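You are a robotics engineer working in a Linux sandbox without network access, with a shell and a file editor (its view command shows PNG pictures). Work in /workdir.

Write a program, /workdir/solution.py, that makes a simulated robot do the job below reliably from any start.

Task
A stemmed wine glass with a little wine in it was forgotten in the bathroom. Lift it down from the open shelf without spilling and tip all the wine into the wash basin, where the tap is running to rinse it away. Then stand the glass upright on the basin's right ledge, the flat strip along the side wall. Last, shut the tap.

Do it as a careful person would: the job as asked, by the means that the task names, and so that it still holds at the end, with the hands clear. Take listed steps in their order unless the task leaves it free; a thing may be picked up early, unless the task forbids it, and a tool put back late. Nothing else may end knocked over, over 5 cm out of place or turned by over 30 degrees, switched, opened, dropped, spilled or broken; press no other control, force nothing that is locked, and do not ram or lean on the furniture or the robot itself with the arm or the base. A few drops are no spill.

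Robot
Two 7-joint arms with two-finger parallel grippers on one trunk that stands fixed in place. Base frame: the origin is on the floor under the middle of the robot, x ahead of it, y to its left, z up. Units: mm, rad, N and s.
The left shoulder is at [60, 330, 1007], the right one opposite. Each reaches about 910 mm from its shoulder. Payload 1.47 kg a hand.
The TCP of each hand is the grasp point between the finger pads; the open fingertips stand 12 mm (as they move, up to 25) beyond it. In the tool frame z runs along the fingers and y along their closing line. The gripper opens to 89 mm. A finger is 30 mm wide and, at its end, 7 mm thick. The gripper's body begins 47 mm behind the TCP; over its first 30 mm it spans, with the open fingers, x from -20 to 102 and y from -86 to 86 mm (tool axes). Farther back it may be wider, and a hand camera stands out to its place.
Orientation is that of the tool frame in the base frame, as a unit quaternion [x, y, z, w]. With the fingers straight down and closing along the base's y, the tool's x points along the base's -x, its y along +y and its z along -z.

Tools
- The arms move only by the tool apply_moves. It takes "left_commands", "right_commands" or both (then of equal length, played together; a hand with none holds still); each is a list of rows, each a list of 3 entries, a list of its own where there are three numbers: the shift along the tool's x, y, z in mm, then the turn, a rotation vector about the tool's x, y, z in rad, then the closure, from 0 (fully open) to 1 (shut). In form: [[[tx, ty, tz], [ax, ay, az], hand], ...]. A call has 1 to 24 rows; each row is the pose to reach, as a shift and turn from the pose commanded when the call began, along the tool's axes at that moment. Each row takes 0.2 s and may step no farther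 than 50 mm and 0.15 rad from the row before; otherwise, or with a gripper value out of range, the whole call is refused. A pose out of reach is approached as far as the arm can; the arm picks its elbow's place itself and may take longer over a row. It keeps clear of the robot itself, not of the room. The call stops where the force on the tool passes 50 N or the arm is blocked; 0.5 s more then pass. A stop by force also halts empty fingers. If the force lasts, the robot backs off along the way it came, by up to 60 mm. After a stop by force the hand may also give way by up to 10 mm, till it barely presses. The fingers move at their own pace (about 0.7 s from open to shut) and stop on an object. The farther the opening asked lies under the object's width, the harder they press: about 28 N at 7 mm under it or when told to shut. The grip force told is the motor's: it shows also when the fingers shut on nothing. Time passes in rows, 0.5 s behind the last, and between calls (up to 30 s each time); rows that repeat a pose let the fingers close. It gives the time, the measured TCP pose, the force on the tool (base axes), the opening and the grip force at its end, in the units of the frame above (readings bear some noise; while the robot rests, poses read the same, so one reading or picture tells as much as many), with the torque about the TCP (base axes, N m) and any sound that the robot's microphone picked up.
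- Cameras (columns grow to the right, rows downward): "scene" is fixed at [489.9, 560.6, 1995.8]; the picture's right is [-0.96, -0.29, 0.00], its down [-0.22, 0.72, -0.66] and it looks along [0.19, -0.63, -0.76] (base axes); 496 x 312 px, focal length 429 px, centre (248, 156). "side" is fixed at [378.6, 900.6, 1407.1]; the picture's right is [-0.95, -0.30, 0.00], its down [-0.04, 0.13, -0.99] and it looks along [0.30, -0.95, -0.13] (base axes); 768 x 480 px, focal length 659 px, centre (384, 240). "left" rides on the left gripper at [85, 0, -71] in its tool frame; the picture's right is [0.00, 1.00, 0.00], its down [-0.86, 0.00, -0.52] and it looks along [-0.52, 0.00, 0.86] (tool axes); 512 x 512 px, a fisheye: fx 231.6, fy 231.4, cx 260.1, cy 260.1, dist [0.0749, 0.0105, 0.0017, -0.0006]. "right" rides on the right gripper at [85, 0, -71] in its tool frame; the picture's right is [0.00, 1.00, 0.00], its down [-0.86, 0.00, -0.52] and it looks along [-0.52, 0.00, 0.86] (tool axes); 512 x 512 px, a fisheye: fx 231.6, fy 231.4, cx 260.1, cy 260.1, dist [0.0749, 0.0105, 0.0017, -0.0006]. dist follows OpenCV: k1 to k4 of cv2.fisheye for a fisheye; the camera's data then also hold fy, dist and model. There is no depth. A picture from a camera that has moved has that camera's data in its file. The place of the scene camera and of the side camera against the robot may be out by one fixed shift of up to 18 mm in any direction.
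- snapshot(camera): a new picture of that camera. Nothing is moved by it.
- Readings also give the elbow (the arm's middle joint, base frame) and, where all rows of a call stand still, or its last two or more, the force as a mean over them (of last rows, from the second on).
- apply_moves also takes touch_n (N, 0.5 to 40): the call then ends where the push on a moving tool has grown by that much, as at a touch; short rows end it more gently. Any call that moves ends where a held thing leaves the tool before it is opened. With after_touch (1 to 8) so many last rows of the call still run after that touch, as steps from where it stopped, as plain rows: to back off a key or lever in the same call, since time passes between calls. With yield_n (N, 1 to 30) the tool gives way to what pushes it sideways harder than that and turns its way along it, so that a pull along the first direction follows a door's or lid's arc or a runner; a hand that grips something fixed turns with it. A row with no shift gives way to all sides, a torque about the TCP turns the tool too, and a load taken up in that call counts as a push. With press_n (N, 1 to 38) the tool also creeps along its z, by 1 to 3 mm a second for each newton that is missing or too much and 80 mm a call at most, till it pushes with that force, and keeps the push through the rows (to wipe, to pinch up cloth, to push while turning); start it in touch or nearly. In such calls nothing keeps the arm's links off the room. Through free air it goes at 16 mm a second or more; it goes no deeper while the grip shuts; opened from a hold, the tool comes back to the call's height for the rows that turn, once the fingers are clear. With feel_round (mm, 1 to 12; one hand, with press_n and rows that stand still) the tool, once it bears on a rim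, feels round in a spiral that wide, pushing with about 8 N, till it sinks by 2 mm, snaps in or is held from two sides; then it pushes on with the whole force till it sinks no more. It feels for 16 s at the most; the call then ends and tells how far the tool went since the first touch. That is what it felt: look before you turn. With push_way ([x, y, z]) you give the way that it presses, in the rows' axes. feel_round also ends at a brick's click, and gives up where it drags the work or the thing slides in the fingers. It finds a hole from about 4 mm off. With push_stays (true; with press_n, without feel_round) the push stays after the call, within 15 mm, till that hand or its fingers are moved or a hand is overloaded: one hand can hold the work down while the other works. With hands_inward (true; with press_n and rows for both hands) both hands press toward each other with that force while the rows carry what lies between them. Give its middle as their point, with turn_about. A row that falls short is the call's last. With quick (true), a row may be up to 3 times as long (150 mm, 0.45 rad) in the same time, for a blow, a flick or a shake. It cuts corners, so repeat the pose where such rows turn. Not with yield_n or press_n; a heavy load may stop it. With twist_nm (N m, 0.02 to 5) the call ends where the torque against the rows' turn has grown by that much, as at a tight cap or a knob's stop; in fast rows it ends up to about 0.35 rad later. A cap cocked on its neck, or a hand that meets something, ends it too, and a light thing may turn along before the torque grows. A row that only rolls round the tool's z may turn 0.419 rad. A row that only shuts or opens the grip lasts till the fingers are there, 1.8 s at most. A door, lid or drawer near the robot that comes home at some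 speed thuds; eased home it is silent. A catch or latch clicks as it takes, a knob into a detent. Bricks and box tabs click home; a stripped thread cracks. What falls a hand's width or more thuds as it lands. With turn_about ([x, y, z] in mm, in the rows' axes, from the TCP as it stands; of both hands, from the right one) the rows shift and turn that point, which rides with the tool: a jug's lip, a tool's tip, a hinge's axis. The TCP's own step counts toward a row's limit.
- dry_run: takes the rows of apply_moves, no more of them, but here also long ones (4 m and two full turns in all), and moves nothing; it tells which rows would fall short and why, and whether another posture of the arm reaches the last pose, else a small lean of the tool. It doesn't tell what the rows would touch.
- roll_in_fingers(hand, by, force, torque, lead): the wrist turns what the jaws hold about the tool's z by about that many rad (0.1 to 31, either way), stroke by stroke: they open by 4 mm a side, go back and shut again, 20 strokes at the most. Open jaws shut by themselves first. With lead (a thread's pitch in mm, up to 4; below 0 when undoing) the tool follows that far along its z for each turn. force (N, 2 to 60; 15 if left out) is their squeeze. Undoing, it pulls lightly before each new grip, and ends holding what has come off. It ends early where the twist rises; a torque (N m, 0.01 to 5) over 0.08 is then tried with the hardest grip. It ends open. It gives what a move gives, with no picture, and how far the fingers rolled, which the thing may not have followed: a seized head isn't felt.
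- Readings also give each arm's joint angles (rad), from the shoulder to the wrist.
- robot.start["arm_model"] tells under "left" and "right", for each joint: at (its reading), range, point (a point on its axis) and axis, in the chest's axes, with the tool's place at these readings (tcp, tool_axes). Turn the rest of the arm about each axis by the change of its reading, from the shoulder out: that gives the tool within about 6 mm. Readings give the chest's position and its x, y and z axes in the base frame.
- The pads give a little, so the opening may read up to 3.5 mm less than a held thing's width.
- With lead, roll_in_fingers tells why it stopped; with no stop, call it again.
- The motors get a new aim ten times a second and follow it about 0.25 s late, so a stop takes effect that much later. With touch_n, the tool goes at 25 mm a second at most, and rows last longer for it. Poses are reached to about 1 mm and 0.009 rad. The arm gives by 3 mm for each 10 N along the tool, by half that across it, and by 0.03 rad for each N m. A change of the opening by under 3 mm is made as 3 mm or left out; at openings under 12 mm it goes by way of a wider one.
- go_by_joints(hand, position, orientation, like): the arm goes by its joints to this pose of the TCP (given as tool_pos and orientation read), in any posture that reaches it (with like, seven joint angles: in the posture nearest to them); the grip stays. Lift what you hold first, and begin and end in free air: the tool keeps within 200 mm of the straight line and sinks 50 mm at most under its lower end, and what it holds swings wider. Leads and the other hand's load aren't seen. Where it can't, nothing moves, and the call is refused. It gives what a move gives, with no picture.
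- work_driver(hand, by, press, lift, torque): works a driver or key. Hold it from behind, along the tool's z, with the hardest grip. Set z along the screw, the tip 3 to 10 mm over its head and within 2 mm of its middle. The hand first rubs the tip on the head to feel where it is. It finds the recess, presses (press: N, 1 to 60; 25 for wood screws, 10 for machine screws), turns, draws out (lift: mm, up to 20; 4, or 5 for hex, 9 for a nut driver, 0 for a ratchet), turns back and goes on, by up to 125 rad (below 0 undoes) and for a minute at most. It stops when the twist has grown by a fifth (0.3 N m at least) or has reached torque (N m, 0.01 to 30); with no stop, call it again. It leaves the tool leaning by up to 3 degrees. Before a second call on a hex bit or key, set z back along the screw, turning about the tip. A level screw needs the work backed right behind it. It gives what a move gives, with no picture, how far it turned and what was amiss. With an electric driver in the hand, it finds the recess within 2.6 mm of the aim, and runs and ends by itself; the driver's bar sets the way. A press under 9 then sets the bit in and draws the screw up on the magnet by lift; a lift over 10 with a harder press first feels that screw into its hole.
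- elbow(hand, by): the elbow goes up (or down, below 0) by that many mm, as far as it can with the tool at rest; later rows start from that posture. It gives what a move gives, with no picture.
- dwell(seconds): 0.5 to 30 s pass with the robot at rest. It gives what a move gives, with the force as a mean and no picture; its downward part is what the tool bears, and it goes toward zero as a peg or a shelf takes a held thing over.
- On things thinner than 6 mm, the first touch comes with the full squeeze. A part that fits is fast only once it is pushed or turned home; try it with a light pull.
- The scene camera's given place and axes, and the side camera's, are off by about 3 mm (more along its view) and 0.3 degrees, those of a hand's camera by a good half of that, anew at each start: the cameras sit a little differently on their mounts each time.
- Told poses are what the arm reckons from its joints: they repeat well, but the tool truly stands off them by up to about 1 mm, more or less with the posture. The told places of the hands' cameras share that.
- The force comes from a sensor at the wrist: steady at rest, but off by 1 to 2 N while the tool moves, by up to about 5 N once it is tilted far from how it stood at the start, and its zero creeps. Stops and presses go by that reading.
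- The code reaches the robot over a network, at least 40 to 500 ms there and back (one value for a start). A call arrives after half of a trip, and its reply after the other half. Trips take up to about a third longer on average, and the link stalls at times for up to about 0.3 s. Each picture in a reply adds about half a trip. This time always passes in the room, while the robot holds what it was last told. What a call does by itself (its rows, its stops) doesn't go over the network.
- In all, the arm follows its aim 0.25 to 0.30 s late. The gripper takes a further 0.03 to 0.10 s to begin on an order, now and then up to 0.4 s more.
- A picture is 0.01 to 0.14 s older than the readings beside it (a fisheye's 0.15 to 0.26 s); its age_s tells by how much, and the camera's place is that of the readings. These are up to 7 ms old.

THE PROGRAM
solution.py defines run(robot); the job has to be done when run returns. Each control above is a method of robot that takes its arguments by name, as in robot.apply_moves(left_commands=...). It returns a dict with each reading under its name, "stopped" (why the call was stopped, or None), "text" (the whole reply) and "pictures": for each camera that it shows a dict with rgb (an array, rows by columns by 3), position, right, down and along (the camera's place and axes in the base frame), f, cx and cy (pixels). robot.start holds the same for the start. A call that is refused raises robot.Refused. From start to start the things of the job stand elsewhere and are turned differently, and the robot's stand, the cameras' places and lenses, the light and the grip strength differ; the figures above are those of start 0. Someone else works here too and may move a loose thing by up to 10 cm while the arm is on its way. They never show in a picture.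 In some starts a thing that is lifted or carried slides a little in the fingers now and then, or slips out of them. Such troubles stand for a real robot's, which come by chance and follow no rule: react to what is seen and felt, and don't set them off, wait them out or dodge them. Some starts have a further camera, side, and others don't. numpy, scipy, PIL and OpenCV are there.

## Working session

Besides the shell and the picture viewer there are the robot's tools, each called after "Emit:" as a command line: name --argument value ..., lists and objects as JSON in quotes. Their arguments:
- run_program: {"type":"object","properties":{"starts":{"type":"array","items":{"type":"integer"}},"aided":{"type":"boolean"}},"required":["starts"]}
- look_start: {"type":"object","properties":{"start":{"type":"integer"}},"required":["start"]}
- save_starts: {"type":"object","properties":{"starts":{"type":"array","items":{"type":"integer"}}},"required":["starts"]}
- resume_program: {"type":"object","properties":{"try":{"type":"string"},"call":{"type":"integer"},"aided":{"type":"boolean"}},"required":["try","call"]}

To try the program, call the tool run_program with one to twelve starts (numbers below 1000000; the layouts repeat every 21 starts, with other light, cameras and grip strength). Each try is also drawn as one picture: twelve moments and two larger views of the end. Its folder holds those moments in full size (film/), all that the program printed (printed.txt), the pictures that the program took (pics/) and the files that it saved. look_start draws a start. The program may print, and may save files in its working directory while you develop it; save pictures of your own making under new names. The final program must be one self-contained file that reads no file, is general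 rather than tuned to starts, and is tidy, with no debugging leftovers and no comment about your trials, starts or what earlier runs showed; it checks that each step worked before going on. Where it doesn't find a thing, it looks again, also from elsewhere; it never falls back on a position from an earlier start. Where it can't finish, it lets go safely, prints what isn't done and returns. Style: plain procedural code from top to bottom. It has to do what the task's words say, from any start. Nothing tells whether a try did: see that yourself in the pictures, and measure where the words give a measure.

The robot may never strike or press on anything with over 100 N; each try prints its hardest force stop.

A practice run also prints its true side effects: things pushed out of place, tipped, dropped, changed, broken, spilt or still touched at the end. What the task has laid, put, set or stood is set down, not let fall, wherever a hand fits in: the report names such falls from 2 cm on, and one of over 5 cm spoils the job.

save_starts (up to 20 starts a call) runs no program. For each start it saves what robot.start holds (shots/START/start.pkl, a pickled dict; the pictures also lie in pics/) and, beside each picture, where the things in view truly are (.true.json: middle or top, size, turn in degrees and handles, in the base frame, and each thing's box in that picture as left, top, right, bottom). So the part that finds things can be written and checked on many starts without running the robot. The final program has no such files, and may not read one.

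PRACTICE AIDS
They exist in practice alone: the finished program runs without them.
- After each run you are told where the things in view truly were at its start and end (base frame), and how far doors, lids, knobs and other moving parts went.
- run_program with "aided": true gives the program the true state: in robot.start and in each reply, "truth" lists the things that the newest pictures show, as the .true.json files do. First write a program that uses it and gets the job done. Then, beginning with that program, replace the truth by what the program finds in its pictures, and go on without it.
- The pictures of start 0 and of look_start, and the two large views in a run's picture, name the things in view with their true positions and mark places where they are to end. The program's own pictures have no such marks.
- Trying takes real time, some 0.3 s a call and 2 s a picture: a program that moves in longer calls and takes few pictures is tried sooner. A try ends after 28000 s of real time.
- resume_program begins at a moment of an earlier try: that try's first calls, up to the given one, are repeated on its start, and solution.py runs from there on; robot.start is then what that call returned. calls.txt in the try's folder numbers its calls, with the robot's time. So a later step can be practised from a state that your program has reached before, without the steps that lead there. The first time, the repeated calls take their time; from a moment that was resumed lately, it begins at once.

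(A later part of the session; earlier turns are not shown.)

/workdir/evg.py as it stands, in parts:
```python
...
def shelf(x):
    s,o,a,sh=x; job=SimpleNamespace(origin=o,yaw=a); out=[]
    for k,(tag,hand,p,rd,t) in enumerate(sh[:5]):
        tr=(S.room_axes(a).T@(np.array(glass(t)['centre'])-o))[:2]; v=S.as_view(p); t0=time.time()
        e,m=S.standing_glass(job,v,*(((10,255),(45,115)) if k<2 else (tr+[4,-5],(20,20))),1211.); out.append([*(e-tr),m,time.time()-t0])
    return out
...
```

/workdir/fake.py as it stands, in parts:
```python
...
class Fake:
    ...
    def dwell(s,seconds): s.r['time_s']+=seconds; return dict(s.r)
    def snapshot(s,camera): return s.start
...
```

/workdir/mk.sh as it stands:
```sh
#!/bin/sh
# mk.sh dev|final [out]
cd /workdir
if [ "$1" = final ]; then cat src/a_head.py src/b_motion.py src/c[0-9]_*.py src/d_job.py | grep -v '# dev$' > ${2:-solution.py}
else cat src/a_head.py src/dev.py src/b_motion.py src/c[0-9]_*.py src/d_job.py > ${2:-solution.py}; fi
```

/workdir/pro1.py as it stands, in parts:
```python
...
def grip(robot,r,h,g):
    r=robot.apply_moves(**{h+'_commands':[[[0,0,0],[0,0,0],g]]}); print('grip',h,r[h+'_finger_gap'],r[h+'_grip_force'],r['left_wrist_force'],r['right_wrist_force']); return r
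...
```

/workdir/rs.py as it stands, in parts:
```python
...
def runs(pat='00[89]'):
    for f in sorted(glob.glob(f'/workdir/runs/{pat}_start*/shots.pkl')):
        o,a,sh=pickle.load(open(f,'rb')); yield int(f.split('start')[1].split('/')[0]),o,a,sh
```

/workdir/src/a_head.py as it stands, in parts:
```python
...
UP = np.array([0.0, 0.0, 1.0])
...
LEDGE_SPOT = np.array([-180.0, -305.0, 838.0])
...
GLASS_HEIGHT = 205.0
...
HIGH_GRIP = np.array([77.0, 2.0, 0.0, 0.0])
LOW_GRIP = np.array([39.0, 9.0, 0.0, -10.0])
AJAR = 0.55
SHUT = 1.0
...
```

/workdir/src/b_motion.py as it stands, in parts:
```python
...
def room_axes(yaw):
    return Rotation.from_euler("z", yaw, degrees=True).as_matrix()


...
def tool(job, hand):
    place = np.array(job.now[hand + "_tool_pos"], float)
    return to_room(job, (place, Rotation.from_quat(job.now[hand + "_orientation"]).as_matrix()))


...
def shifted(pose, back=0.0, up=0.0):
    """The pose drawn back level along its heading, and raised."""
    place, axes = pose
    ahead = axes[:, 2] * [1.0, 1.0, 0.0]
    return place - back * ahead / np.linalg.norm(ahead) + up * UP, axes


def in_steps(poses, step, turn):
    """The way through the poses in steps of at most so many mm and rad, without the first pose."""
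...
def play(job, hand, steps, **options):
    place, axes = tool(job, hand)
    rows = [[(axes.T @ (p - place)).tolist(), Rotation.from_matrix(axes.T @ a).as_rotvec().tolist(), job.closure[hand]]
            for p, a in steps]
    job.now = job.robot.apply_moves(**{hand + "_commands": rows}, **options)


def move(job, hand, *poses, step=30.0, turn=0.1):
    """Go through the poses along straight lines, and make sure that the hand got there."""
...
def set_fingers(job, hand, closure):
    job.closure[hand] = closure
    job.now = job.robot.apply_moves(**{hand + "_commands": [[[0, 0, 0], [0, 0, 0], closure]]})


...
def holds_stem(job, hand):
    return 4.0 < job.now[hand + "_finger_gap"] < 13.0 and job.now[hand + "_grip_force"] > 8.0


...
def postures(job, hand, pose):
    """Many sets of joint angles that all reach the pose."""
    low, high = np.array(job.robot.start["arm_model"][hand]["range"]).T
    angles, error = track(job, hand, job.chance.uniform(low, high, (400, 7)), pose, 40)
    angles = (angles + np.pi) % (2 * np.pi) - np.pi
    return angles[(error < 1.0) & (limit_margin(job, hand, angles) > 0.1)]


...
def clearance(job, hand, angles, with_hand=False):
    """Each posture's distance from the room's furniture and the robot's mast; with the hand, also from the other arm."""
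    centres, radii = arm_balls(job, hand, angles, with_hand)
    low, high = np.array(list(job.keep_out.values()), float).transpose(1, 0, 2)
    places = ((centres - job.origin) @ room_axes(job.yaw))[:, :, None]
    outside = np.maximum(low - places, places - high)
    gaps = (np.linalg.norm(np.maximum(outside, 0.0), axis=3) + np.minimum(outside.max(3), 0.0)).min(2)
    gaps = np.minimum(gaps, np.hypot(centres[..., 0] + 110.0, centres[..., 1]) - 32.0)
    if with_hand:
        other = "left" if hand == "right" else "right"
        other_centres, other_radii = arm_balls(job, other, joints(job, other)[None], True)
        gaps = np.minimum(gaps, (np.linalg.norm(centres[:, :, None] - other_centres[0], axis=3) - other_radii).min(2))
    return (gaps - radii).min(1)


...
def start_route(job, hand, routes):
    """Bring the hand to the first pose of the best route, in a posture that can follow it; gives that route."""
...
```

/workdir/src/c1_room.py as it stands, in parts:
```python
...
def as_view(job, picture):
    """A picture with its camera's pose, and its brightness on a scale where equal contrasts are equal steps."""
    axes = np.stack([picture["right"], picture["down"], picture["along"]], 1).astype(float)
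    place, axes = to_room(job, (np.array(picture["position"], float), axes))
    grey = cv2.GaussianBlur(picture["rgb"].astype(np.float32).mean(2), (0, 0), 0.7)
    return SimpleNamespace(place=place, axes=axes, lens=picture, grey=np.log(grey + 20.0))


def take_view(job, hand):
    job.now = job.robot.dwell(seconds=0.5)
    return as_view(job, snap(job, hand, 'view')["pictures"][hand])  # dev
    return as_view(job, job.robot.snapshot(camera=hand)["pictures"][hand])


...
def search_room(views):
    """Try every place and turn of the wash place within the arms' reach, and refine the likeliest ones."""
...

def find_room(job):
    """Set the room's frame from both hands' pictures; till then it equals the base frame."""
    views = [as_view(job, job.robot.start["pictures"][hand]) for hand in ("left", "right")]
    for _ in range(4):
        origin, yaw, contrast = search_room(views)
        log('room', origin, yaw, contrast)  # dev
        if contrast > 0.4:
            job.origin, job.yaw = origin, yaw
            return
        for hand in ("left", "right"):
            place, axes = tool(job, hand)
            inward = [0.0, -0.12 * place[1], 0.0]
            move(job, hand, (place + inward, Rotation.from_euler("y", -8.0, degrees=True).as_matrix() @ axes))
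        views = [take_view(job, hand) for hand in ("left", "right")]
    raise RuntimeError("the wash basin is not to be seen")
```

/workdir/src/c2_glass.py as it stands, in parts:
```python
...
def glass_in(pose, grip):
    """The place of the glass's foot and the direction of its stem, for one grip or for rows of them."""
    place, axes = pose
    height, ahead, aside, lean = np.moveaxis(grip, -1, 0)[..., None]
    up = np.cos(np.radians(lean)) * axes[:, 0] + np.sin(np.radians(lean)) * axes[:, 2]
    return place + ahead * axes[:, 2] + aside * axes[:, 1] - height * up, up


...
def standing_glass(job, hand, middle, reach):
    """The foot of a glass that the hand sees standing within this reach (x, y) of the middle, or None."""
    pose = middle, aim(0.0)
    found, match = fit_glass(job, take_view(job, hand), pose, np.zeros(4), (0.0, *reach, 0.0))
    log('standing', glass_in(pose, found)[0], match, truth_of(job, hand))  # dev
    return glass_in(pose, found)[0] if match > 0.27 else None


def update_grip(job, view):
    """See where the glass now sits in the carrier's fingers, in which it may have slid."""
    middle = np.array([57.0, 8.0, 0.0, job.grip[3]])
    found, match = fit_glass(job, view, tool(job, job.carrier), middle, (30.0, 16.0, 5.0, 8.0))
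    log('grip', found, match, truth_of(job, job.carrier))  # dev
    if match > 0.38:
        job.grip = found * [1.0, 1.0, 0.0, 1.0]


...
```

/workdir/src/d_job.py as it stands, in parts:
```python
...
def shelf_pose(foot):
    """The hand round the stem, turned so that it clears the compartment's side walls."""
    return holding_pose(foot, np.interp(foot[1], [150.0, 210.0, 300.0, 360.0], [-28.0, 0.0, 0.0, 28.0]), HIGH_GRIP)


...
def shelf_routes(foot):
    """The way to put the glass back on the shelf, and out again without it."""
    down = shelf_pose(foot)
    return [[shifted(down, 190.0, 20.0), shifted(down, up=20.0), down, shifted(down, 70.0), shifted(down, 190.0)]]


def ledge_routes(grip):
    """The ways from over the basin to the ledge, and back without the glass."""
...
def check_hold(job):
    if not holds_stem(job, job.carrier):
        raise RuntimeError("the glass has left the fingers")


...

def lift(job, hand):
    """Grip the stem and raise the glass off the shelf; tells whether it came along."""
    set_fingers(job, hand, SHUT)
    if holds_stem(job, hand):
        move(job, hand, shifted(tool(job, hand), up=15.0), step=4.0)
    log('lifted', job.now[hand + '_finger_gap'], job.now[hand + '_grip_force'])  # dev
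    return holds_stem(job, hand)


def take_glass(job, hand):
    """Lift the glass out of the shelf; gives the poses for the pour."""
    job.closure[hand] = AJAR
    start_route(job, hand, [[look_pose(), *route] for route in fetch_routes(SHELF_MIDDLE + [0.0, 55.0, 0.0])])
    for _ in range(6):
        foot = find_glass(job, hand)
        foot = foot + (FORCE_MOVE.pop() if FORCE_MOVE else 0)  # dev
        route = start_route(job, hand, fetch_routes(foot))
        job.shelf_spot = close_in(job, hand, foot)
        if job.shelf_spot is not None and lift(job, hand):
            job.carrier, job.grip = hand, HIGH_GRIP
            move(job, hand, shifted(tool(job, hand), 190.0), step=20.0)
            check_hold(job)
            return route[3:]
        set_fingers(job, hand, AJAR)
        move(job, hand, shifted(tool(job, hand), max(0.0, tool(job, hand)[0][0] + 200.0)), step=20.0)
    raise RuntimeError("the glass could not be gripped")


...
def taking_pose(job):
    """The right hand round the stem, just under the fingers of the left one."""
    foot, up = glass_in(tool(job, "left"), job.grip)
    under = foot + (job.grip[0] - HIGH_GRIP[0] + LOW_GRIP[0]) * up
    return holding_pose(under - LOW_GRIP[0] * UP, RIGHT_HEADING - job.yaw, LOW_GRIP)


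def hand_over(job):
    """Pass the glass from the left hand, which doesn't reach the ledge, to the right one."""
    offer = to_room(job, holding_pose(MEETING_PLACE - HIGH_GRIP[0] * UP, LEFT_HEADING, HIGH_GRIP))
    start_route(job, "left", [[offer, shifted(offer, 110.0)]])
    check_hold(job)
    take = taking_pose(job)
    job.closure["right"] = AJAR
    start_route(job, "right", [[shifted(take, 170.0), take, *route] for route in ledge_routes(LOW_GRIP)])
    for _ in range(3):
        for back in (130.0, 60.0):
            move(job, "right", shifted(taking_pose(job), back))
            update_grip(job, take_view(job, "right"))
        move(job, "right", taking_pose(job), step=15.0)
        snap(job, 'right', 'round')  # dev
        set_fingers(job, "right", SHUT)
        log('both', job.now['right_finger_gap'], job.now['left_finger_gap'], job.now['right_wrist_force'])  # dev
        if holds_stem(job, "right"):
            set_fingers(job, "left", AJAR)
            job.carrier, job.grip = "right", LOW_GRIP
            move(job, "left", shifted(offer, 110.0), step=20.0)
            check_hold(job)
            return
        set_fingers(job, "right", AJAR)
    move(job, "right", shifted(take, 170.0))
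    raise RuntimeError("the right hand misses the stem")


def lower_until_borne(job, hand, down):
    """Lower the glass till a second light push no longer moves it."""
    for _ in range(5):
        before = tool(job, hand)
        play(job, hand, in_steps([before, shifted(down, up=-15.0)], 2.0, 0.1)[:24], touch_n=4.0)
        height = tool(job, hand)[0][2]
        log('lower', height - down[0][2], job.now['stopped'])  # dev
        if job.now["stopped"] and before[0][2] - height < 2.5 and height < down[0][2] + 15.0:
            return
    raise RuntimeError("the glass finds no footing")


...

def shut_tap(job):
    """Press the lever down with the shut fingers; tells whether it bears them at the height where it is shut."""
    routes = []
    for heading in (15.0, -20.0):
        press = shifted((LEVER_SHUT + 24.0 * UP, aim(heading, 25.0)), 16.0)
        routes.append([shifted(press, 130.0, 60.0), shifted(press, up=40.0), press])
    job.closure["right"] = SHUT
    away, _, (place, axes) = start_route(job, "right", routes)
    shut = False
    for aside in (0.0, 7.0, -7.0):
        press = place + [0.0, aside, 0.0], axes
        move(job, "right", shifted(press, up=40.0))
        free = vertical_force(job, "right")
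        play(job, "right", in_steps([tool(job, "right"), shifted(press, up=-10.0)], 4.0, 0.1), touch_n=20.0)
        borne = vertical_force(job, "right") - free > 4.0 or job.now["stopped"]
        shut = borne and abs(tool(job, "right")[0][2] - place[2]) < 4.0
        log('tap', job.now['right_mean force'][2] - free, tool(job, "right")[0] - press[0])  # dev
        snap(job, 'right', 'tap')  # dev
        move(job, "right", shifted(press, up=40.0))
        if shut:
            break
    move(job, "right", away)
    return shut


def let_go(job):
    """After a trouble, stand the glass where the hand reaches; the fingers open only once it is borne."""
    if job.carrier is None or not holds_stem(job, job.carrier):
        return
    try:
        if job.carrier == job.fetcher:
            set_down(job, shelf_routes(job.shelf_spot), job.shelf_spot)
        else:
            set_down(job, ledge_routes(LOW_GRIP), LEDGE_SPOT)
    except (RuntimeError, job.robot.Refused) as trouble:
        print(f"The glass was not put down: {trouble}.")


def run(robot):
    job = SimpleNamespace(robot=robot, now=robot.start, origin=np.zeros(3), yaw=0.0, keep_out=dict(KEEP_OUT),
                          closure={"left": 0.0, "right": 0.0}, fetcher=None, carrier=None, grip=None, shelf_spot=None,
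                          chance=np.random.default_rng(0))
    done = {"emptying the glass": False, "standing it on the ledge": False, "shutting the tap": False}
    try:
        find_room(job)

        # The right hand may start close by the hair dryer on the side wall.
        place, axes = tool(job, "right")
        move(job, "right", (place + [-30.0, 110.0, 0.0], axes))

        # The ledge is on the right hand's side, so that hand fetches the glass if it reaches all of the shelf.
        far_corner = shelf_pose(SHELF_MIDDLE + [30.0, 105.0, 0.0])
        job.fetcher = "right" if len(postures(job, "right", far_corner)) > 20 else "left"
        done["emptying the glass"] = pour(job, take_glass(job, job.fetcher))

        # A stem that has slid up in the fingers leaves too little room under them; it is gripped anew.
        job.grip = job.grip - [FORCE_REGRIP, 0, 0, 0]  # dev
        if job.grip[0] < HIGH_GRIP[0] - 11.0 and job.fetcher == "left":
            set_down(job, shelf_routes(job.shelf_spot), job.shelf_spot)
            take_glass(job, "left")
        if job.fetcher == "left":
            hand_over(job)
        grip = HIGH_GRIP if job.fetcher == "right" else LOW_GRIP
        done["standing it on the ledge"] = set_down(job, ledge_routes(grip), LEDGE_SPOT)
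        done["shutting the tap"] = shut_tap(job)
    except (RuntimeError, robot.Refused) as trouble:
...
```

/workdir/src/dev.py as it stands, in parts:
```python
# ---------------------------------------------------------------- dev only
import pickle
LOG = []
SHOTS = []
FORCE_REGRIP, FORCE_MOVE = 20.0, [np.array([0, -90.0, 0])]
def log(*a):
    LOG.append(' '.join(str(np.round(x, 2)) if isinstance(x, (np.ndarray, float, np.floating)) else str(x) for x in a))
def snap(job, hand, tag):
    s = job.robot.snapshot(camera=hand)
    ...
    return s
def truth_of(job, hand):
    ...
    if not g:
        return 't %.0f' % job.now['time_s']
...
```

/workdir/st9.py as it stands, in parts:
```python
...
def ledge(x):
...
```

```bash
cd /workdir; for s in 26 34; do echo == $s; grep -v '^leg' runs/011_start$s/log.txt | cut -c1-120; done
```

```text
== 26
room [831.05 -83.32   0.  ] 0.08 0.66
swing 0 travel 9.6
plan left here [-1063. -1063.] best 106 [ 0.66 -0.43 -0.29  2.14 -2.03  0.44  1.94]
route left [  106. -1674.] t 19.4
standing [  11.92  308.73 1211.  ] 0.8 TRUE [   6.  308. 1313.] grip [ 80. 257. -37.   0.]
route left [   98. -1646.] t 24.0
standing [  11.39  308.9  1211.  ] 0.79 TRUE [   6.  308. 1313.] grip [ 78. 196. -90.   0.]
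standing [  10.7   308.49 1211.  ] 0.81 TRUE [   6.  308. 1313.] grip [ 80. 256. -39.   0.]
route left [   98. -1678.] t 37.0
standing [   8.98  308.74 1211.  ] 0.76 TRUE [   6.  308. 1313.] grip [ 76. 198.  -0.  -0.]
standing [   7.35  307.93 1211.  ] 0.73 TRUE [   6.  308. 1313.] grip [ 77. 109.   1.   0.]
standing [   7.3   308.01 1211.  ] 0.69 TRUE [   6.  308. 1313.] grip [78. 47. -1. -0.]
standing [   7.73  307.84 1211.  ] 0.58 TRUE [   6.  308. 1313.] grip [77.  1.  1.  0.]
lifted 7.2 28.3
grip [75.87  2.76  0.53 -0.34] 0.63 TRUE [-223.   45. 1112.] grip [77.  0. -0.  1.]
wine 0.17
route left [56.] t 96.8
grip [75.96  0.68  0.61  0.45] 0.66 TRUE [   6.  307. 1333.] grip [77. -0. -0.  1.]
lower 1.64 stopped in row 13 (left hand): the force on the tool changed by as much as was asked; the commanded pose now 
lower 1.84 stopped in row 4 (left hand): the force on the tool changed by as much as was asked; the commanded pose now l
standing [   9.34  307.99 1211.  ] 0.82 TRUE [   6.  308. 1313.] grip [ 76. 192.  -1.  -0.]
route left [   98. -1686.] t 122.5
standing [  10.63  308.26 1211.  ] 0.82 TRUE [   6.  308. 1313.] grip [ 80. 256. -39.   0.]
route left [  80. -721.] t 128.6
standing [  10.17  308.1  1211.  ] 0.82 TRUE [   6.  308. 1313.] grip [ 77. 198.   0.  -0.]
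standing [   8.15  307.69 1211.  ] 0.75 TRUE [   6.  308. 1313.] grip [ 77. 108.  -0.   0.]
standing [   7.99  307.49 1211.  ] 0.73 TRUE [   6.  308. 1313.] grip [78. 45. -0.  0.]
standing [   7.87  307.33 1211.  ] 0.58 TRUE [   6.  308. 1313.] grip [77.  0. -1. -0.]
lifted 7.2 27.8
swing 6 travel 10.8
plan left here [-33.] best 76 [ 1.6  -0.72 -1.18  1.88  0.91  1.05 -1.56]
route left [96.] t 179.0
swing 0 travel 7.8
plan right here [-55. -20.] best 90 [ 1.32 -0.73 -0.36  2.37 -1.59  0.41  1.41]
route right [96. 80.] t 195.3
grip [ 8.143e+01  1.810e+00 -1.040e+00  3.000e-02] 0.54 TRUE [-322.  214. 1327.] grip [81.  2.  0. -0.]
grip [80.65  2.24 -0.8  -0.41] 0.51 TRUE [-322.  214. 1327.] grip [81.  2.  0.  0.]
both 7.6 7.2 [2.6, 1.5, -4.9]
route right [58. 58.] t 212.8
grip [ 43.89  10.58   0.56 -10.15] 0.56 TRUE [-181. -305. 1000.] grip [45.  8.  0. -9.]
lower 0.55 stopped in row 13 (right hand): the force on the tool changed by as much as was asked; the commanded pose now
lower 0.55 stopped in row 3 (right hand): the force on the tool changed by as much as was asked; the commanded pose now 
standing [-178.63 -304.98  838.  ] 0.36 TRUE [-181. -303.  940.] grip [130. 119.   0. -10.]
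route right [74. 67.] t 239.0
tap 10.6 [-0.2   0.69  0.3 ]
== 34
room [830.25 -84.95   0.  ] -0.15 0.63
swing 0 travel 10.6
plan left here [ -277. -1915.] best 126 [ 0.22 -0.4   0.04  2.1  -2.04  0.29  2.07]
route left [  127. -1626.] t 17.4
standing [   1.49  292.13 1211.  ] 0.66 TRUE [  -5.  289. 1313.] grip [ 80. 245. -18.   0.]
route left [  108. -1617.] t 21.4
standing [  -2.38  291.65 1211.  ] 0.66 TRUE [  -5.  289. 1313.] grip [ 77. 190. -87.   0.]
standing [   2.05  292.31 1211.  ] 0.63 TRUE [  -5.  289. 1313.] grip [ 80. 245. -18.   0.]
route left [  108. -1643.] t 32.9
standing [  -3.38  291.78 1211.  ] 0.63 TRUE [  -5.  289. 1313.] grip [ 77. 195.   4.   0.]
standing [-4.0000e-02  2.9138e+02  1.2110e+03] 0.53 TRUE [  -5.  289. 1313.] grip [ 76. 110.   2.   0.]
standing [  -2.02  290.8  1211.  ] 0.6 TRUE [  -5.  289. 1313.] grip [77. 42.  3.  0.]
standing [  -2.64  290.69 1211.  ] 0.66 TRUE [  -5.  289. 1313.] grip [77. -2.  3. -0.]
lifted 7.2 27.8
grip [68.83  0.6  -1.78  0.9 ] 0.55 TRUE [-223.   45. 1122.] grip [68. -1. -0.  0.]
wine 0.28
route left [56.] t 86.8
grip [78.32  0.84 -2.24  0.28] 0.73 TRUE [  -5.  291. 1332.] grip [78. -1. -0. -0.]
lower 0.28 stopped in row 13 (left hand): the force on the tool changed by as much as was asked; the commanded pose now 
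lower 0.18 stopped in row 4 (left hand): the force on the tool changed by as much as was asked; the commanded pose now l
standing [  -2.92  294.34 1211.  ] 0.66 TRUE [  -5.  291. 1313.] grip [ 78. 190.  -0.   0.]
route left [  126. -1623.] t 109.1
standing [  -1.87  294.18 1211.  ] 0.67 TRUE [  -5.  291. 1313.] grip [ 80. 245. -21.   0.]
route left [  112. -1641.] t 114.3
standing [  -4.59  294.47 1211.  ] 0.64 TRUE [  -5.  291. 1313.] grip [ 77. 199.   3.   0.]
standing [  -2.13  293.76 1211.  ] 0.58 TRUE [  -5.  291. 1313.] grip [ 78. 111.   3.   0.]
standing [  -1.3  293.2 1211. ] 0.53 TRUE [  -5.  291. 1313.] grip [77. 45.  3.  0.]
standing [  -2.42  293.19 1211.  ] 0.62 TRUE [  -5.  291. 1313.] grip [77. -2.  3. -0.]
lifted 6.8 27.5
swing 9 travel 12.5
plan left here [-366.] best 83 [ 1.5  -0.56 -1.21  1.86  1.08  1.19 -1.64]
route left [91.] t 156.8
swing 0 travel 7.8
plan right here [-56. -20.] best 85 [ 1.32 -0.72 -0.36  2.36 -1.6   0.41  1.42]
route right [96. 80.] t 172.9
grip [85.34 -8.   -2.99 -0.  ] 0.56 TRUE [-321.  219. 1327.] grip [81. -4. -0.  0.]
grip [ 8.675e+01 -7.880e+00 -2.600e+00 -1.000e-02] 0.46 TRUE [-321.  219. 1327.] grip [81. -4. -0. -0.]
both 7.6 6.8 [1.9, -2.1, 0.4]
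swing 20 travel 3.5
plan right here [51. 50.] best 70 [ 1.12 -0.06 -0.7   2.32 -2.02  0.89  2.35]
route right [70. 60.] t 200.2
grip [49.66  5.76 -0.64 -7.17] 0.61 TRUE [-181. -304.  999.] grip [ 46.   7.   0. -10.]
lower -3.48 stopped in row 15 (right hand): the force on the tool changed by as much as was asked; the commanded pose no
lower -3.58 stopped in row 3 (right hand): the force on the tool changed by as much as was asked; the commanded pose now
standing [-178.11 -304.88  838.  ] 0.58 TRUE [-177. -308.  940.] grip [129. 124.  -0. -10.]
route right [74. 67.] t 221.9
tap 9.21 [-0.69  0.53 -1.1 ]
```

```bash
cd /workdir; export OMP_NUM_THREADS=1; python3 - <<'E'
p='src/d_job.py'; s=open(p).read()
i=s.index('def lift(job'); j=s.index('def take_glass')
s=s[:i]+'''def lift_out(job, hand):
    """Grip the stem, raise the glass and draw it out of the compartment; tells whether it came along."""
    set_fingers(job, hand, SHUT)
    job.carrier, job.grip = hand, HIGH_GRIP
    for back, up, step in ((0.0, 15.0, 4.0), (190.0, 0.0, 20.0)):
        try:
            if holds_stem(job, hand):
                move(job, hand, shifted(tool(job, hand), back, up), step=step)
        except RuntimeError:
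            if holds_stem(job, hand):
                raise
    log('lifted', job.now[hand + '_finger_gap'], job.now[hand + '_grip_force'])  # dev
    return holds_stem(job, hand)


'''+s[j:]
s=s.replace("""        if job.shelf_spot is not None and lift(job, hand):
            job.carrier, job.grip = hand, HIGH_GRIP
            move(job, hand, shifted(tool(job, hand), 190.0), step=20.0)
            check_hold(job)
            return route[3:]
""","""        if job.shelf_spot is not None and lift_out(job, hand):
            return route[3:]
        job.carrier = None
""")
i=s.index('def lower_until_borne'); j=s.index('def shut_tap')
s=s[:i]+'''def lower_until_borne(job, hand, lowest):
    """Lower the glass till a second light push no longer moves it."""
    for _ in range(6):
        before = tool(job, hand)
        play(job, hand, in_steps([before, lowest], 2.5, 0.1)[:24], touch_n=4.0)
        log('lower', tool(job, hand)[0][2] - lowest[0][2] - 15, str(job.now['stopped'])[:20])  # dev
        if job.now["stopped"] and before[0][2] - tool(job, hand)[0][2] < 2.5:
            return
    raise RuntimeError("the glass finds no footing")


def foot_to_spot(job, spot):
    """How far the foot of the glass in the hand is seen to be from the spot."""
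    check_hold(job)
    update_grip(job, take_view(job, job.carrier))
    return spot - glass_in(tool(job, job.carrier), job.grip)[0]


def set_down(job, routes, spot):
    """Stand the glass on the spot and take the hand away; tells whether it is then seen standing there."""
    hand = job.carrier
    route = start_route(job, hand, routes)
    move(job, hand, route[1], step=25.0)
    shift = foot_to_spot(job, spot)
    place, axes = tool(job, hand)
    move(job, hand, (place + shift * [1.0, 1.0, 0.0], axes), step=10.0)
    lower_until_borne(job, hand, (place + shift - 15.0 * UP, axes))
    if foot_to_spot(job, spot)[2] < -12.0:
        raise RuntimeError("the hand is held up before the glass stands")
    set_fingers(job, hand, AJAR)
    job.carrier = None
    job.keep_out["glass"] = (spot - [42.0, 42.0, 0.0], spot + [42.0, 42.0, GLASS_HEIGHT])
    move(job, hand, shifted(tool(job, hand), 70.0), step=15.0)
    seen = None
    for pose in route[4:]:
        move(job, hand, pose)
        if seen is None:
            seen = standing_glass(job, hand, spot, (20.0, 20.0))
    return seen is not None


'''+s[j:]
i=s.index('    try:\n        if job.carrier == job.fetcher'); j=s.index('def run(robot)')
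s=s[:i]+'''    try:
        if job.carrier == job.fetcher:
            set_down(job, shelf_routes(job.shelf_spot), job.shelf_spot)
            print("The glass was put back on the shelf.")
        else:
            set_down(job, ledge_routes(LOW_GRIP), LEDGE_SPOT)
            print("The glass was left on the ledge.")
    except (RuntimeError, job.robot.Refused) as trouble:
        print(f"Putting the glass down stopped too: {trouble}.")


'''+s[j:]
s=s.replace("# The right hand may start close by the hair dryer on the side wall.","# Keep the right hand away from the hair dryer on the side wall.")
s=s.replace("        job.grip = job.grip - [FORCE_REGRIP, 0, 0, 0]  # dev\n","").replace("        foot = foot + (FORCE_MOVE.pop() if FORCE_MOVE else 0)  # dev\n","")
s=s.replace("    take = taking_pose(job)\n","    take = taking_pose(job)\n    if FORCE: raise RuntimeError('test')  # dev\n")
open(p,'w').write(s)

p='src/c2_glass.py'; s=open(p).read()
s=s.replace("np.array([57.0, 8.0, 0.0, job.grip[3]])","np.array([58.0, 5.0, 0.0, job.grip[3]])").replace("(30.0, 16.0, 5.0, 8.0)","(32.0, 19.0, 5.0, 8.0)").replace("if match > 0.38:","if match > 0.35:")
open(p,'w').write(s)

p='src/c1_room.py'; s=open(p).read()
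i=s.index('def find_room')
s=s[:i]+'''def look_farther(job, hand):
    """A new view from nearer the robot's middle, with the camera tipped up a little."""
    place, axes = tool(job, hand)
    move(job, hand, (place * [1.0, 0.88, 1.0], Rotation.from_euler("y", -8.0, degrees=True).as_matrix() @ axes))
    return take_view(job, hand)


def find_room(job):
    """Set the room's frame from both hands' pictures; till then it equals the base frame."""
    views = [as_view(job, job.robot.start["pictures"][hand]) for hand in ("left", "right")]
    for attempt in range(4):
        if attempt > 0:
            views = [look_farther(job, hand) for hand in ("left", "right")]
        origin, yaw, contrast = search_room(views)
        log('room', origin, yaw, contrast)  # dev
        if FORCE and attempt < 3: continue  # dev
        if contrast > 0.4:
            job.origin, job.yaw = origin, yaw
            return
    raise RuntimeError("the wash basin is not to be seen")


'''
open(p,'w').write(s)
p='src/dev.py'; s=open(p).read()
s=s.replace("FORCE_REGRIP, FORCE_MOVE = 20.0, [np.array([0, -90.0, 0])]","FORCE = True")
open(p,'w').write(s)
E
./mk.sh dev; python3 -c "import solution"
```

```text
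(no output)
```

Emit:
run_program --starts '[2]' --aided true

```text
start 2: the program ran to its end; ended at 125 s after 73 calls; force stops 0; side effects: none; picture: runs/012_start2/film.png
truly, at the start (base frame, mm): wine glass middle [899.0, 279.0, 1313.0], turned -63.0 degrees; wash basin middle [720.0, 27.0, 780.0], turned -90.0 degrees; basin's right ledge top [720.0, -288.0, 838.0], turned -90.0 degrees; basin tap middle [855.0, 16.0, 1000.0], turned to 12.0 degrees (shut 0.0, open 25.0); hair dryer cord middle [503.0, -359.0, 1115.0]; hair dryer middle [394.0, -444.0, 1425.0], turned -90.0 degrees; hair dryer plug middle [638.0, -337.0, 1245.0], turned -180.0 degrees; toothbrush beaker middle [561.0, -315.0, 1538.0], turned -90.0 degrees; sensor soap dispenser middle [526.0, 480.0, 933.0], turned -90.0 degrees; comb middle [378.0, -544.0, 1560.0], turned -90.0 degrees; toothbrush middle [560.0, -315.0, 1584.0], turned -90.0 degrees; toothbrush beaker middle [625.0, -315.0, 1538.0], turned -90.0 degrees; toothbrush middle [624.0, -315.0, 1584.0], turned -90.0 degrees
truly, at the end (base frame, mm): wine glass middle [900.0, 277.0, 1313.0], turned -70.0 degrees; wash basin middle [720.0, 27.0, 780.0], turned -90.0 degrees; basin's right ledge top [720.0, -288.0, 838.0], turned -90.0 degrees; basin tap middle [855.0, 16.0, 1000.0], turned to 12.0 degrees (shut 0.0, open 25.0); lens case left lid middle [880.0, 196.0, 1225.0], turned to -0.0 degrees (shut 0.0, open 120.0); contact lens case middle [880.0, 180.0, 1216.0], turned -90.0 degrees; lens case right lid middle [880.0, 164.0, 1225.0], turned to -0.0 degrees (shut 0.0, open 120.0); lavender oil bottle middle [894.0, 296.0, 1541.0], turned -90.0 degrees; lipstick middle [880.0, 170.0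, 1532.0], turned -90.0 degrees; perfume bottle middle [894.0, 366.0, 1544.0], turned -90.0 degrees; face wash tube middle [900.0, 250.0, 1575.0], turned -90.0 degrees; lipstick cap middle [880.0, 170.0, 1551.0], turned -90.0 degrees; hair dryer cord middle [503.0, -359.0, 1115.0]; travel mouthwash bottle middle [905.0, 147.0, 1536.0], turned -90.0 degrees; lavender oil cap middle [894.0, 296.0, 1583.0], turned -90.0 degrees; hair roller middle [927.0, 162.0, 1026.0], turned -90.0 degrees
truly, parts that move: basin tap turns from 0 (shut) to 25 (open) degrees: 12 at the start, 12 to 12 on the way, 12 at the end; lens case left lid turns from 0 (shut) to 120 (open) degrees: -0 at the start, -0 to -0 on the way, -0 at the end; lens case right lid turns from 0 (shut) to 120 (open) degrees: -0 at the start, -0 to -0 on the way, -0 at the end; make-up mirror head turns from 0 (shut) to 25 (open) degrees: 0 at the start, 0 to 0 on the way, 0 at the end; basin temperature ring turns from 0 (shut) to 90 (open) degrees: 0 at the start, 0 to 0 on the way, 0 at the end; foam hand wash pump slides from 0 (shut) to 12 (open) mm: -0 at the start, -0 to -0 on the way, -0 at the end; fluted glass door turns from 0 (shut) to 88 (open) degrees: 0 at the start, 0 to 0 on the way, 0 at the end; vanity door turns from 0 (shut) to 100 (open) degrees: 0 at the start, 0 to 0 on the way, 0 at the end
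Stopped: test.
The glass was put back on the shelf.
Not done: standing it on the ledge, shutting the tap.
```

```bash
cd /workdir; grep -v '^leg\|^right_\|^left_\|^chest' runs/012_start2/log.txt | cut -c1-120
```

```text
room [877.92  15.45   0.  ] -0.17 0.68
room [877.77  15.44   0.  ] -0.21 0.66
room [877.93  15.69   0.  ] -0.17 0.64
room [877.62  15.75   0.  ] -0.28 0.58
swing 0 travel 9.3
plan left here [-1249. -1735.] best 80 [-1.58 -1.29  0.99  2.13  2.25  0.79 -1.14]
route left [-99.  73.] t 33.2
standing [  19.07  262.73 1211.  ] 0.72 TRUE [  20.  263. 1313.] grip [ 80. 270.   8.   0.]
route left [-107.   69.] t 36.8
standing [  19.    262.12 1211.  ] 0.65 TRUE [  20.  263. 1313.] grip [ 78. 203.  -1.   0.]
standing [  18.94  261.47 1211.  ] 0.66 TRUE [  20.  263. 1313.] grip [ 77. 113.  -1.   0.]
standing [  19.36  261.24 1211.  ] 0.67 TRUE [  20.  263. 1313.] grip [77. 48. -1.  0.]
standing [  19.22  260.61 1211.  ] 0.62 TRUE [  20.  263. 1313.] grip [77.  3. -3. -0.]
lifted 7.2 27.6
grip [ 7.897e+01  3.590e+00  1.800e+00 -2.000e-02] 0.55 TRUE [-244.    4. 1109.] grip [80.  2.  0.  0.]
wine -0.05
swing 2 travel 2.6
plan left here [-73.] best 115 [-1.67 -0.44  1.21  1.85  1.92  2.1  -1.7 ]
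route left [82.] t 96.9
time_s: 97.7
left joints allow a turn about the tool's z of: [1.396, -4.712]
swing 2 travel 3.4
plan left here [51.] best 51 [-1.6  -0.69  1.37  1.72  2.2   0.29 -1.53]
route left [51.] t 97.7
grip [79.33  0.54  2.2   0.6 ] 0.65 TRUE [  19.  261. 1330.] grip [80.  2. -1.  0.]
lower 1.38 stopped in row 10 (l
lower 1.48 stopped in row 3 (le
grip [79.43  0.41  2.01  0.58] 0.61 TRUE [  21.  261. 1314.] grip [81.  2. -1.  0.]
standing [  22.06  259.75 1211.  ] 0.76 TRUE [  21.  261. 1313.] grip [ 77. 194.  -1.  -0.]
```

```bash
cd /workdir; export OMP_NUM_THREADS=1; sed -i 's/^FORCE = True/FORCE = False/' src/dev.py; ./mk.sh dev; for g in "GX=29 GY=175" "GX=-10 GY=230" "GX=29 GY=358"; do echo $g; python3 fake.py $g 0 1 2 14; done
```

```text
GX=29 GY=175
0 12s <111> l0:116 <73> l1:73 l0:72 <92> r0:97 r0:58 r1:67 | All done.
1 14s <105> l0:105 <73> l1:73 l0:79 <59> <47> r0:53 r0:55 r1:67 | All done.
2 23s <108> l1:108 <28> l1:29 tilt13 <76> l0:144 <31> <52> r1:37 tilt20 <70> r0:70 r1:67 | All done.
14 9s <100> r1:102 r1:73 tilt2 <58> r1:59 r1:69 | All done.
GX=-10 GY=230
0 14s <111> l0:116 l0:120 tilt9 <80> l0:88 <83> r0:98 r0:58 r1:67 | All done.
1 17s <105> l0:105 l0:120 tilt8 <88> l0:97 <60> <53> r0:52 r0:55 r1:67 | All done.
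2 14s <108> l1:108 l1:115 l0:84 <64> r0:64 tilt20 <70> r0:70 r1:67 | All done.
14 16s <100> r1:102 r1:64 tilt1 <53> <57> r1:55 r1:69 | All done.
GX=29 GY=358
0 13s <111> l0:116 l0:59 tilt4 <70> l0:74 <83> r0:98 r0:58 r1:67 | All done.
1 15s <105> l0:105 l0:59 tilt10 <88> l0:97 <60> <53> r0:52 r0:55 r1:67 | All done.
2 16s <108> l1:108 <57> l1:55 l0:84 <60> r0:60 tilt20 <70> r0:70 r1:67 | All done.
14 16s <100> r1:102 <44> <41> r1:48 tilt1 <59> r1:59 r1:69 | All done.
```

```bash
cd /workdir; ./mk.sh final; wc solution.py; python3 -m pyflakes solution.py 2>&1 | head; grep -n 'log(\|snap(\|FORCE\|dev\b\|pickle\|open(' solution.py; awk 'length>120{print FILENAME": "FNR": "length}' solution.py; sed -n 1,75p solution.py | tail -32; sed -n '/^def start_route/,/^def pixels/p' solution.py; sed -n '/^def run/,$p' solution.py
```

```text
  788  4701 37288 solution.py
python3.13: No module named pyflakes
333:    return SimpleNamespace(place=place, axes=axes, lens=picture, grey=np.log(grey + 20.0))
solution.py: 219: 121
    "side wall": ((-432, -FAR, 0), (FAR, -362, FAR)),
    "cord": ((-470, -FAR, 985), (-210, -305, 1260)),
    "toothbrush rack": ((-360, -FAR, 1470), (FAR, -295, FAR)),
    "hair dryer": ((-525, -FAR, 1285), (FAR, -385, FAR)),
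    "shower screen": ((-FAR, -FAR, 0), (FAR, -585, FAR)),
}

# The glass; heights count from the underside of its foot.
GLASS_HEIGHT = 205.0
RIM_RADIUS = 31.0
PROFILE_HEIGHTS = (14.0, 86.0, 90.0, 98.0, 104.0, 110.0, 118.0, 126.0, 135.0, 144.0, 155.0, 185.0, 205.0)
PROFILE_RADII = (4.0, 4.0, 6.2, 15.0, 21.2, 27.1, 32.9, 36.6, 39.2, 40.0, 38.9, 34.2, 31.2)

# A grip tells where the glass is against a pose: the pose's height on the stem, how far the stem lies ahead
# of it (tool z) and aside (tool y), and by how many degrees the glass leans away from the hand.
HIGH_GRIP = np.array([77.0, 2.0, 0.0, 0.0])
LOW_GRIP = np.array([39.0, 9.0, 0.0, -10.0])
AJAR = 0.55
SHUT = 1.0

# Where the stem goes from the left hand to the right one (base frame), and the hands' headings there.
MEETING_PLACE = np.array([510.0, 130.0, 1305.0])
LEFT_HEADING = -90.0
RIGHT_HEADING = 38.0


# ---------------------------------------------------------------- frames and plain moves

def aim(heading, pitch=0.0, roll=0.0):
    """Tool axes with the camera on top: heading to the left, pitch downward, roll to the right (degrees)."""
    level = np.array([[0.0, 0.0, 1.0], [0.0, -1.0, 0.0], [1.0, 0.0, 0.0]])
    return Rotation.from_euler("ZYX", [heading, pitch, roll], degrees=True).as_matrix() @ level
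def start_route(job, hand, routes):
    """Bring the hand to the first pose of the best route, in a posture that can follow it; gives that route."""
    for _ in range(4):
        scores = [score_from_here(job, hand, route) for route in routes]
        route = routes[int(np.argmax(scores))]
        if max(scores) > 55.0:
            break
        best, through = best_swing(job, hand, routes)
        if max(scores) > max(15.0, best - 15.0):
            break
        if best > 15.0:
            swing(job, hand, through)
    else:
        raise RuntimeError(f"the {hand} arm finds no free way")
    move(job, hand, route[0])
    return route


# ---------------------------------------------------------------- pictures

def as_view(job, picture):
    """A picture with its camera's pose, and its brightness on a scale where equal contrasts are equal steps."""
    axes = np.stack([picture["right"], picture["down"], picture["along"]], 1).astype(float)
    place, axes = to_room(job, (np.array(picture["position"], float), axes))
    grey = cv2.GaussianBlur(picture["rgb"].astype(np.float32).mean(2), (0, 0), 0.7)
    return SimpleNamespace(place=place, axes=axes, lens=picture, grey=np.log(grey + 20.0))


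def take_view(job, hand):
    job.now = job.robot.dwell(seconds=0.5)
    return as_view(job, job.robot.snapshot(camera=hand)["pictures"][hand])


def pixels(view, points):
def run(robot):
    job = SimpleNamespace(robot=robot, now=robot.start, origin=np.zeros(3), yaw=0.0, keep_out=dict(KEEP_OUT),
                          closure={"left": 0.0, "right": 0.0}, fetcher=None, carrier=None, grip=None, shelf_spot=None,
                          chance=np.random.default_rng(0))
    done = {"emptying the glass": False, "standing it on the ledge": False, "shutting the tap": False}
    try:
        find_room(job)

        # Keep the right hand away from the hair dryer on the side wall.
        place, axes = tool(job, "right")
        move(job, "right", (place + [-30.0, 110.0, 0.0], axes))

        # The ledge is on the right hand's side, so that hand fetches the glass if it reaches all of the shelf.
        far_corner = shelf_pose(SHELF_MIDDLE + [30.0, 105.0, 0.0])
        job.fetcher = "right" if len(postures(job, "right", far_corner)) > 20 else "left"
        done["emptying the glass"] = pour(job, take_glass(job, job.fetcher))

        # A stem that has slid up in the fingers leaves too little room under them; it is gripped anew.
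        if job.grip[0] < HIGH_GRIP[0] - 11.0 and job.fetcher == "left":
            set_down(job, shelf_routes(job.shelf_spot), job.shelf_spot)
            take_glass(job, "left")
        if job.fetcher == "left":
            hand_over(job)
        grip = HIGH_GRIP if job.fetcher == "right" else LOW_GRIP
        done["standing it on the ledge"] = set_down(job, ledge_routes(grip), LEDGE_SPOT)
        done["shutting the tap"] = shut_tap(job)
    except (RuntimeError, robot.Refused) as trouble:
        print(f"Stopped: {trouble}.")
        let_go(job)
    missing = [step for step in done if not done[step]]
    print("Not done: " + ", ".join(missing) + "." if missing else "All done.")
```

```bash
cd /workdir; export OMP_NUM_THREADS=1; python3 - <<'E'
import numpy as np,solution as S,fake
from types import SimpleNamespace
for n in (14,0,3,2):
    r=fake.Fake(n); out=[]
    for d in (-10,0,10):
        job=SimpleNamespace(robot=r,now=r.start,origin=r.o+S.room_axes(r.a)@[d,d,0],yaw=r.a,chance=np.random.default_rng(d+10))
        out.append(len(S.postures(job,'right',S.shelf_pose(S.SHELF_MIDDLE+[30,105,0]))))
    print(n,out)
E
grep -n 'dwell' runs/011_start26/calls.txt | cut -c1-100 | head -12
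cat > solution.py <<'E'
import numpy as np,cv2
def run(robot):
    ims=[]
    for t in (0.5,5,10,30):
        r=robot.dwell(seconds=t); print(r['time_s'],r['left_mean force'],r['left_ft_torque'])
        ims.append(robot.snapshot(camera='left')['pictures']['left']['rgb'][:330,90:430,::-1])
    cv2.imwrite('drain.png',np.hstack(ims))
E
```

```text
14 [263, 270, 253]
0 [0, 0, 0]
3 [0, 0, 0]
2 [0, 0, 0]
10:10 24.0 s dwell
14:14 29.8 s dwell
19:19 37.0 s dwell
23:23 42.8 s dwell
26:26 47.7 s dwell
29:29 52.4 s dwell
32:32 56.9 s dwell
42:42 88.1 s dwell
45:45 96.8 s dwell
49:49 106.6 s dwell
57:57 122.5 s dwell
61:61 128.6 s dwell
```

Emit:
resume_program --try "011_start26" --call 41 --aided true

```text
start 26: the program ran to its end; ended at 134 s after 8 calls; force stops 0; side effects: wine glass tipped; wine glass is still touched; picture: runs/013_start26/film.png
truly, at the start (base frame, mm): wine glass middle [837.0, 225.0, 1313.0], turned -125.0 degrees; wash basin middle [670.0, -73.0, 780.0], turned -90.0 degrees; basin's right ledge top [670.0, -388.0, 838.0], turned -90.0 degrees; basin tap middle [805.0, -84.0, 1000.0], turned to 12.0 degrees (shut 0.0, open 25.0); hair dryer cord middle [453.0, -459.0, 1115.0]; hair dryer plug middle [588.0, -437.0, 1245.0], turned -180.0 degrees; hair dryer middle [344.0, -544.0, 1425.0], turned -90.0 degrees; sensor soap dispenser middle [476.0, 380.0, 933.0], turned -90.0 degrees; toothbrush beaker middle [511.0, -415.0, 1538.0], turned -90.0 degrees; make-up mirror head middle [622.0, 480.0, 1048.0], turned to 0.0 degrees (shut 0.0, open 25.0); toothbrush middle [510.0, -415.0, 1584.0], turned -90.0 degrees; toothbrush beaker middle [575.0, -415.0, 1538.0], turned -90.0 degrees; toothbrush middle [574.0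, -415.0, 1584.0], turned -90.0 degrees; make-up sponge middle [424.0, 563.0, 857.0]
truly, at the end (base frame, mm): wine glass middle [609.0, -35.0, 982.0], turned 146.0 degrees; wash basin middle [670.0, -73.0, 780.0], turned -90.0 degrees; basin's right ledge top [670.0, -388.0, 838.0], turned -90.0 degrees; basin tap middle [805.0, -84.0, 1000.0], turned to 12.0 degrees (shut 0.0, open 25.0); basin temperature ring middle [810.0, -84.0, 973.0], turned to 0.0 degrees (shut 0.0, open 90.0); foam hand wash pump middle [817.0, -147.0, 1003.0], slid to -0.0 (shut 0.0, open 12.0); foam hand wash bottle middle [825.0, -152.0, 910.0], turned -125.0 degrees; cleansing puff middle [881.0, 21.0, 1049.0]; hair roller middle [877.0, 62.0, 1026.0], turned -90.0 degrees; sponge middle [560.0, 235.0, 854.0]; hair dryer cord middle [453.0, -459.0, 1115.0]; contact lens case middle [830.0, 80.0, 1216.0], turned -90.0 degrees; lens case right lid middle [830.0, 64.0, 1225.0], turned to -0.0 degrees (shut 0.0, open 120.0); hair clip jaw middle [872.0, -216.0, 1019.0], turned to -0.0 degrees (shut 0.0, open 18.0); hair clip middle [872.0, -219.0, 1025.0], turned 0.0 degrees; lens case left lid middle [830.0, 96.0, 1225.0], turned to -0.0 degrees (shut 0.0, open 120.0)
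truly, parts that move: basin tap turns from 0 (shut) to 25 (open) degrees: 12 at the start, 12 to 12 on the way, 12 at the end; make-up mirror head turns from 0 (shut) to 25 (open) degrees: 0 at the start, 0 to 0 on the way, 0 at the end; lens case left lid turns from 0 (shut) to 120 (open) degrees: -0 at the start, -0 to -0 on the way, -0 at the end; lens case right lid turns from 0 (shut) to 120 (open) degrees: -0 at the start, -0 to -0 on the way, -0 at the end; basin temperature ring turns from 0 (shut) to 90 (open) degrees: 0 at the start, 0 to 0 on the way, 0 at the end; foam hand wash pump slides from 0 (shut) to 12 (open) mm: -0 at the start, -0 to -0 on the way, -0 at the end; hair clip jaw turns from 0 (shut) to 18 (open) degrees: -0 at the start, -0 to -0 on the way, -0 at the end; hair clip jaw turns from 0 (shut) to 18 (open) degrees: -0 at the start, -0 to -0 on the way, -0 at the end
83.6 [-0.37, -0.05, -1.23] [0.03, 0.01, 0.0]
90.3 [-0.33, -0.08, -1.26] [0.03, 0.01, 0.0]
101.9 [-0.28, -0.08, -1.28] [0.02, 0.05, 0.01]
133.4 [-0.26, -0.18, -1.19] [0.02, 0.04, 0.02]
```

```bash
cd /workdir; ./mk.sh final; cp runs/013_start26/drain.png v/a.png
```

```text
(no output)
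```

View /workdir/v/a.png

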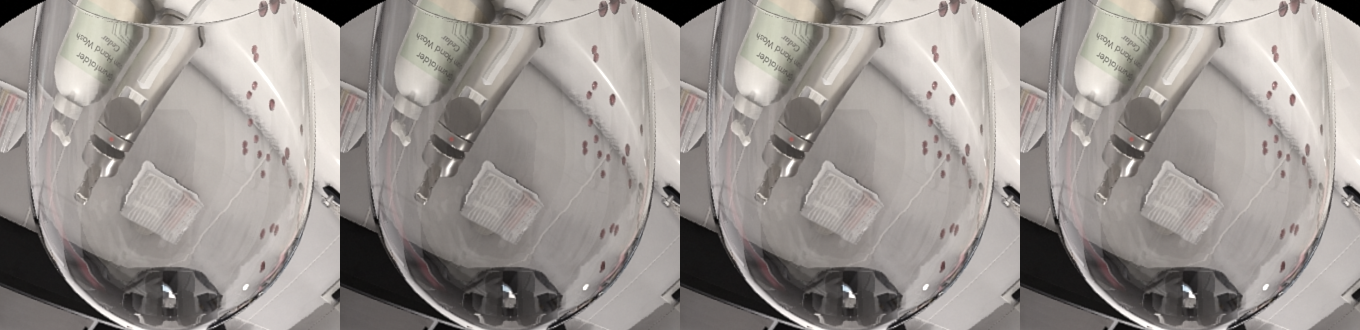

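```bash
cd /workdir; python3 - <<'E'
p='src/b_motion.py'; s=open(p).read()
s=s.replace('''"""Each posture's distance from the room's furniture and the robot's mast; with the hand, also from the other arm."""''','''"""Each posture's distance from the furniture and the robot's mast; with the hand, also from the other arm."""''')
open(p,'w').write(s)
p='src/d_job.py'; s=open(p).read()
s=s.replace("""        # A stem that has slid up in the fingers leaves too little room under them; it is gripped anew.
        if job.grip[0] < HIGH_GRIP[0] - 11.0 and job.fetcher == "left":
            set_down(job, shelf_routes(job.shelf_spot), job.shelf_spot)
            take_glass(job, "left")
        if job.fetcher == "left":
            hand_over(job)
""","""        if job.fetcher == "left":
            # A stem that has slid up in the fingers leaves too little room under them; it is gripped anew.
            if job.grip[0] < HIGH_GRIP[0] - 11.0:
                set_down(job, shelf_routes(job.shelf_spot), job.shelf_spot)
                take_glass(job, "left")
            hand_over(job)
""")
open(p,'w').write(s)
E
./mk.sh final; awk 'length>120{print FNR": "length}' solution.py; python3 -c "import solution"; md5sum solution.py; cp solution.py final_v1.py; python3 -c "print([21*(2000+137*k)+k for k in (3,4,5,6,7,8,9,10,11,12,14,16)])"
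```

```text
f0f31dd0c703b87dd0a1dbfc0ade5b6b  solution.py
[50634, 53512, 56390, 59268, 62146, 65024, 67902, 70780, 73658, 76536, 82292, 88048]
```

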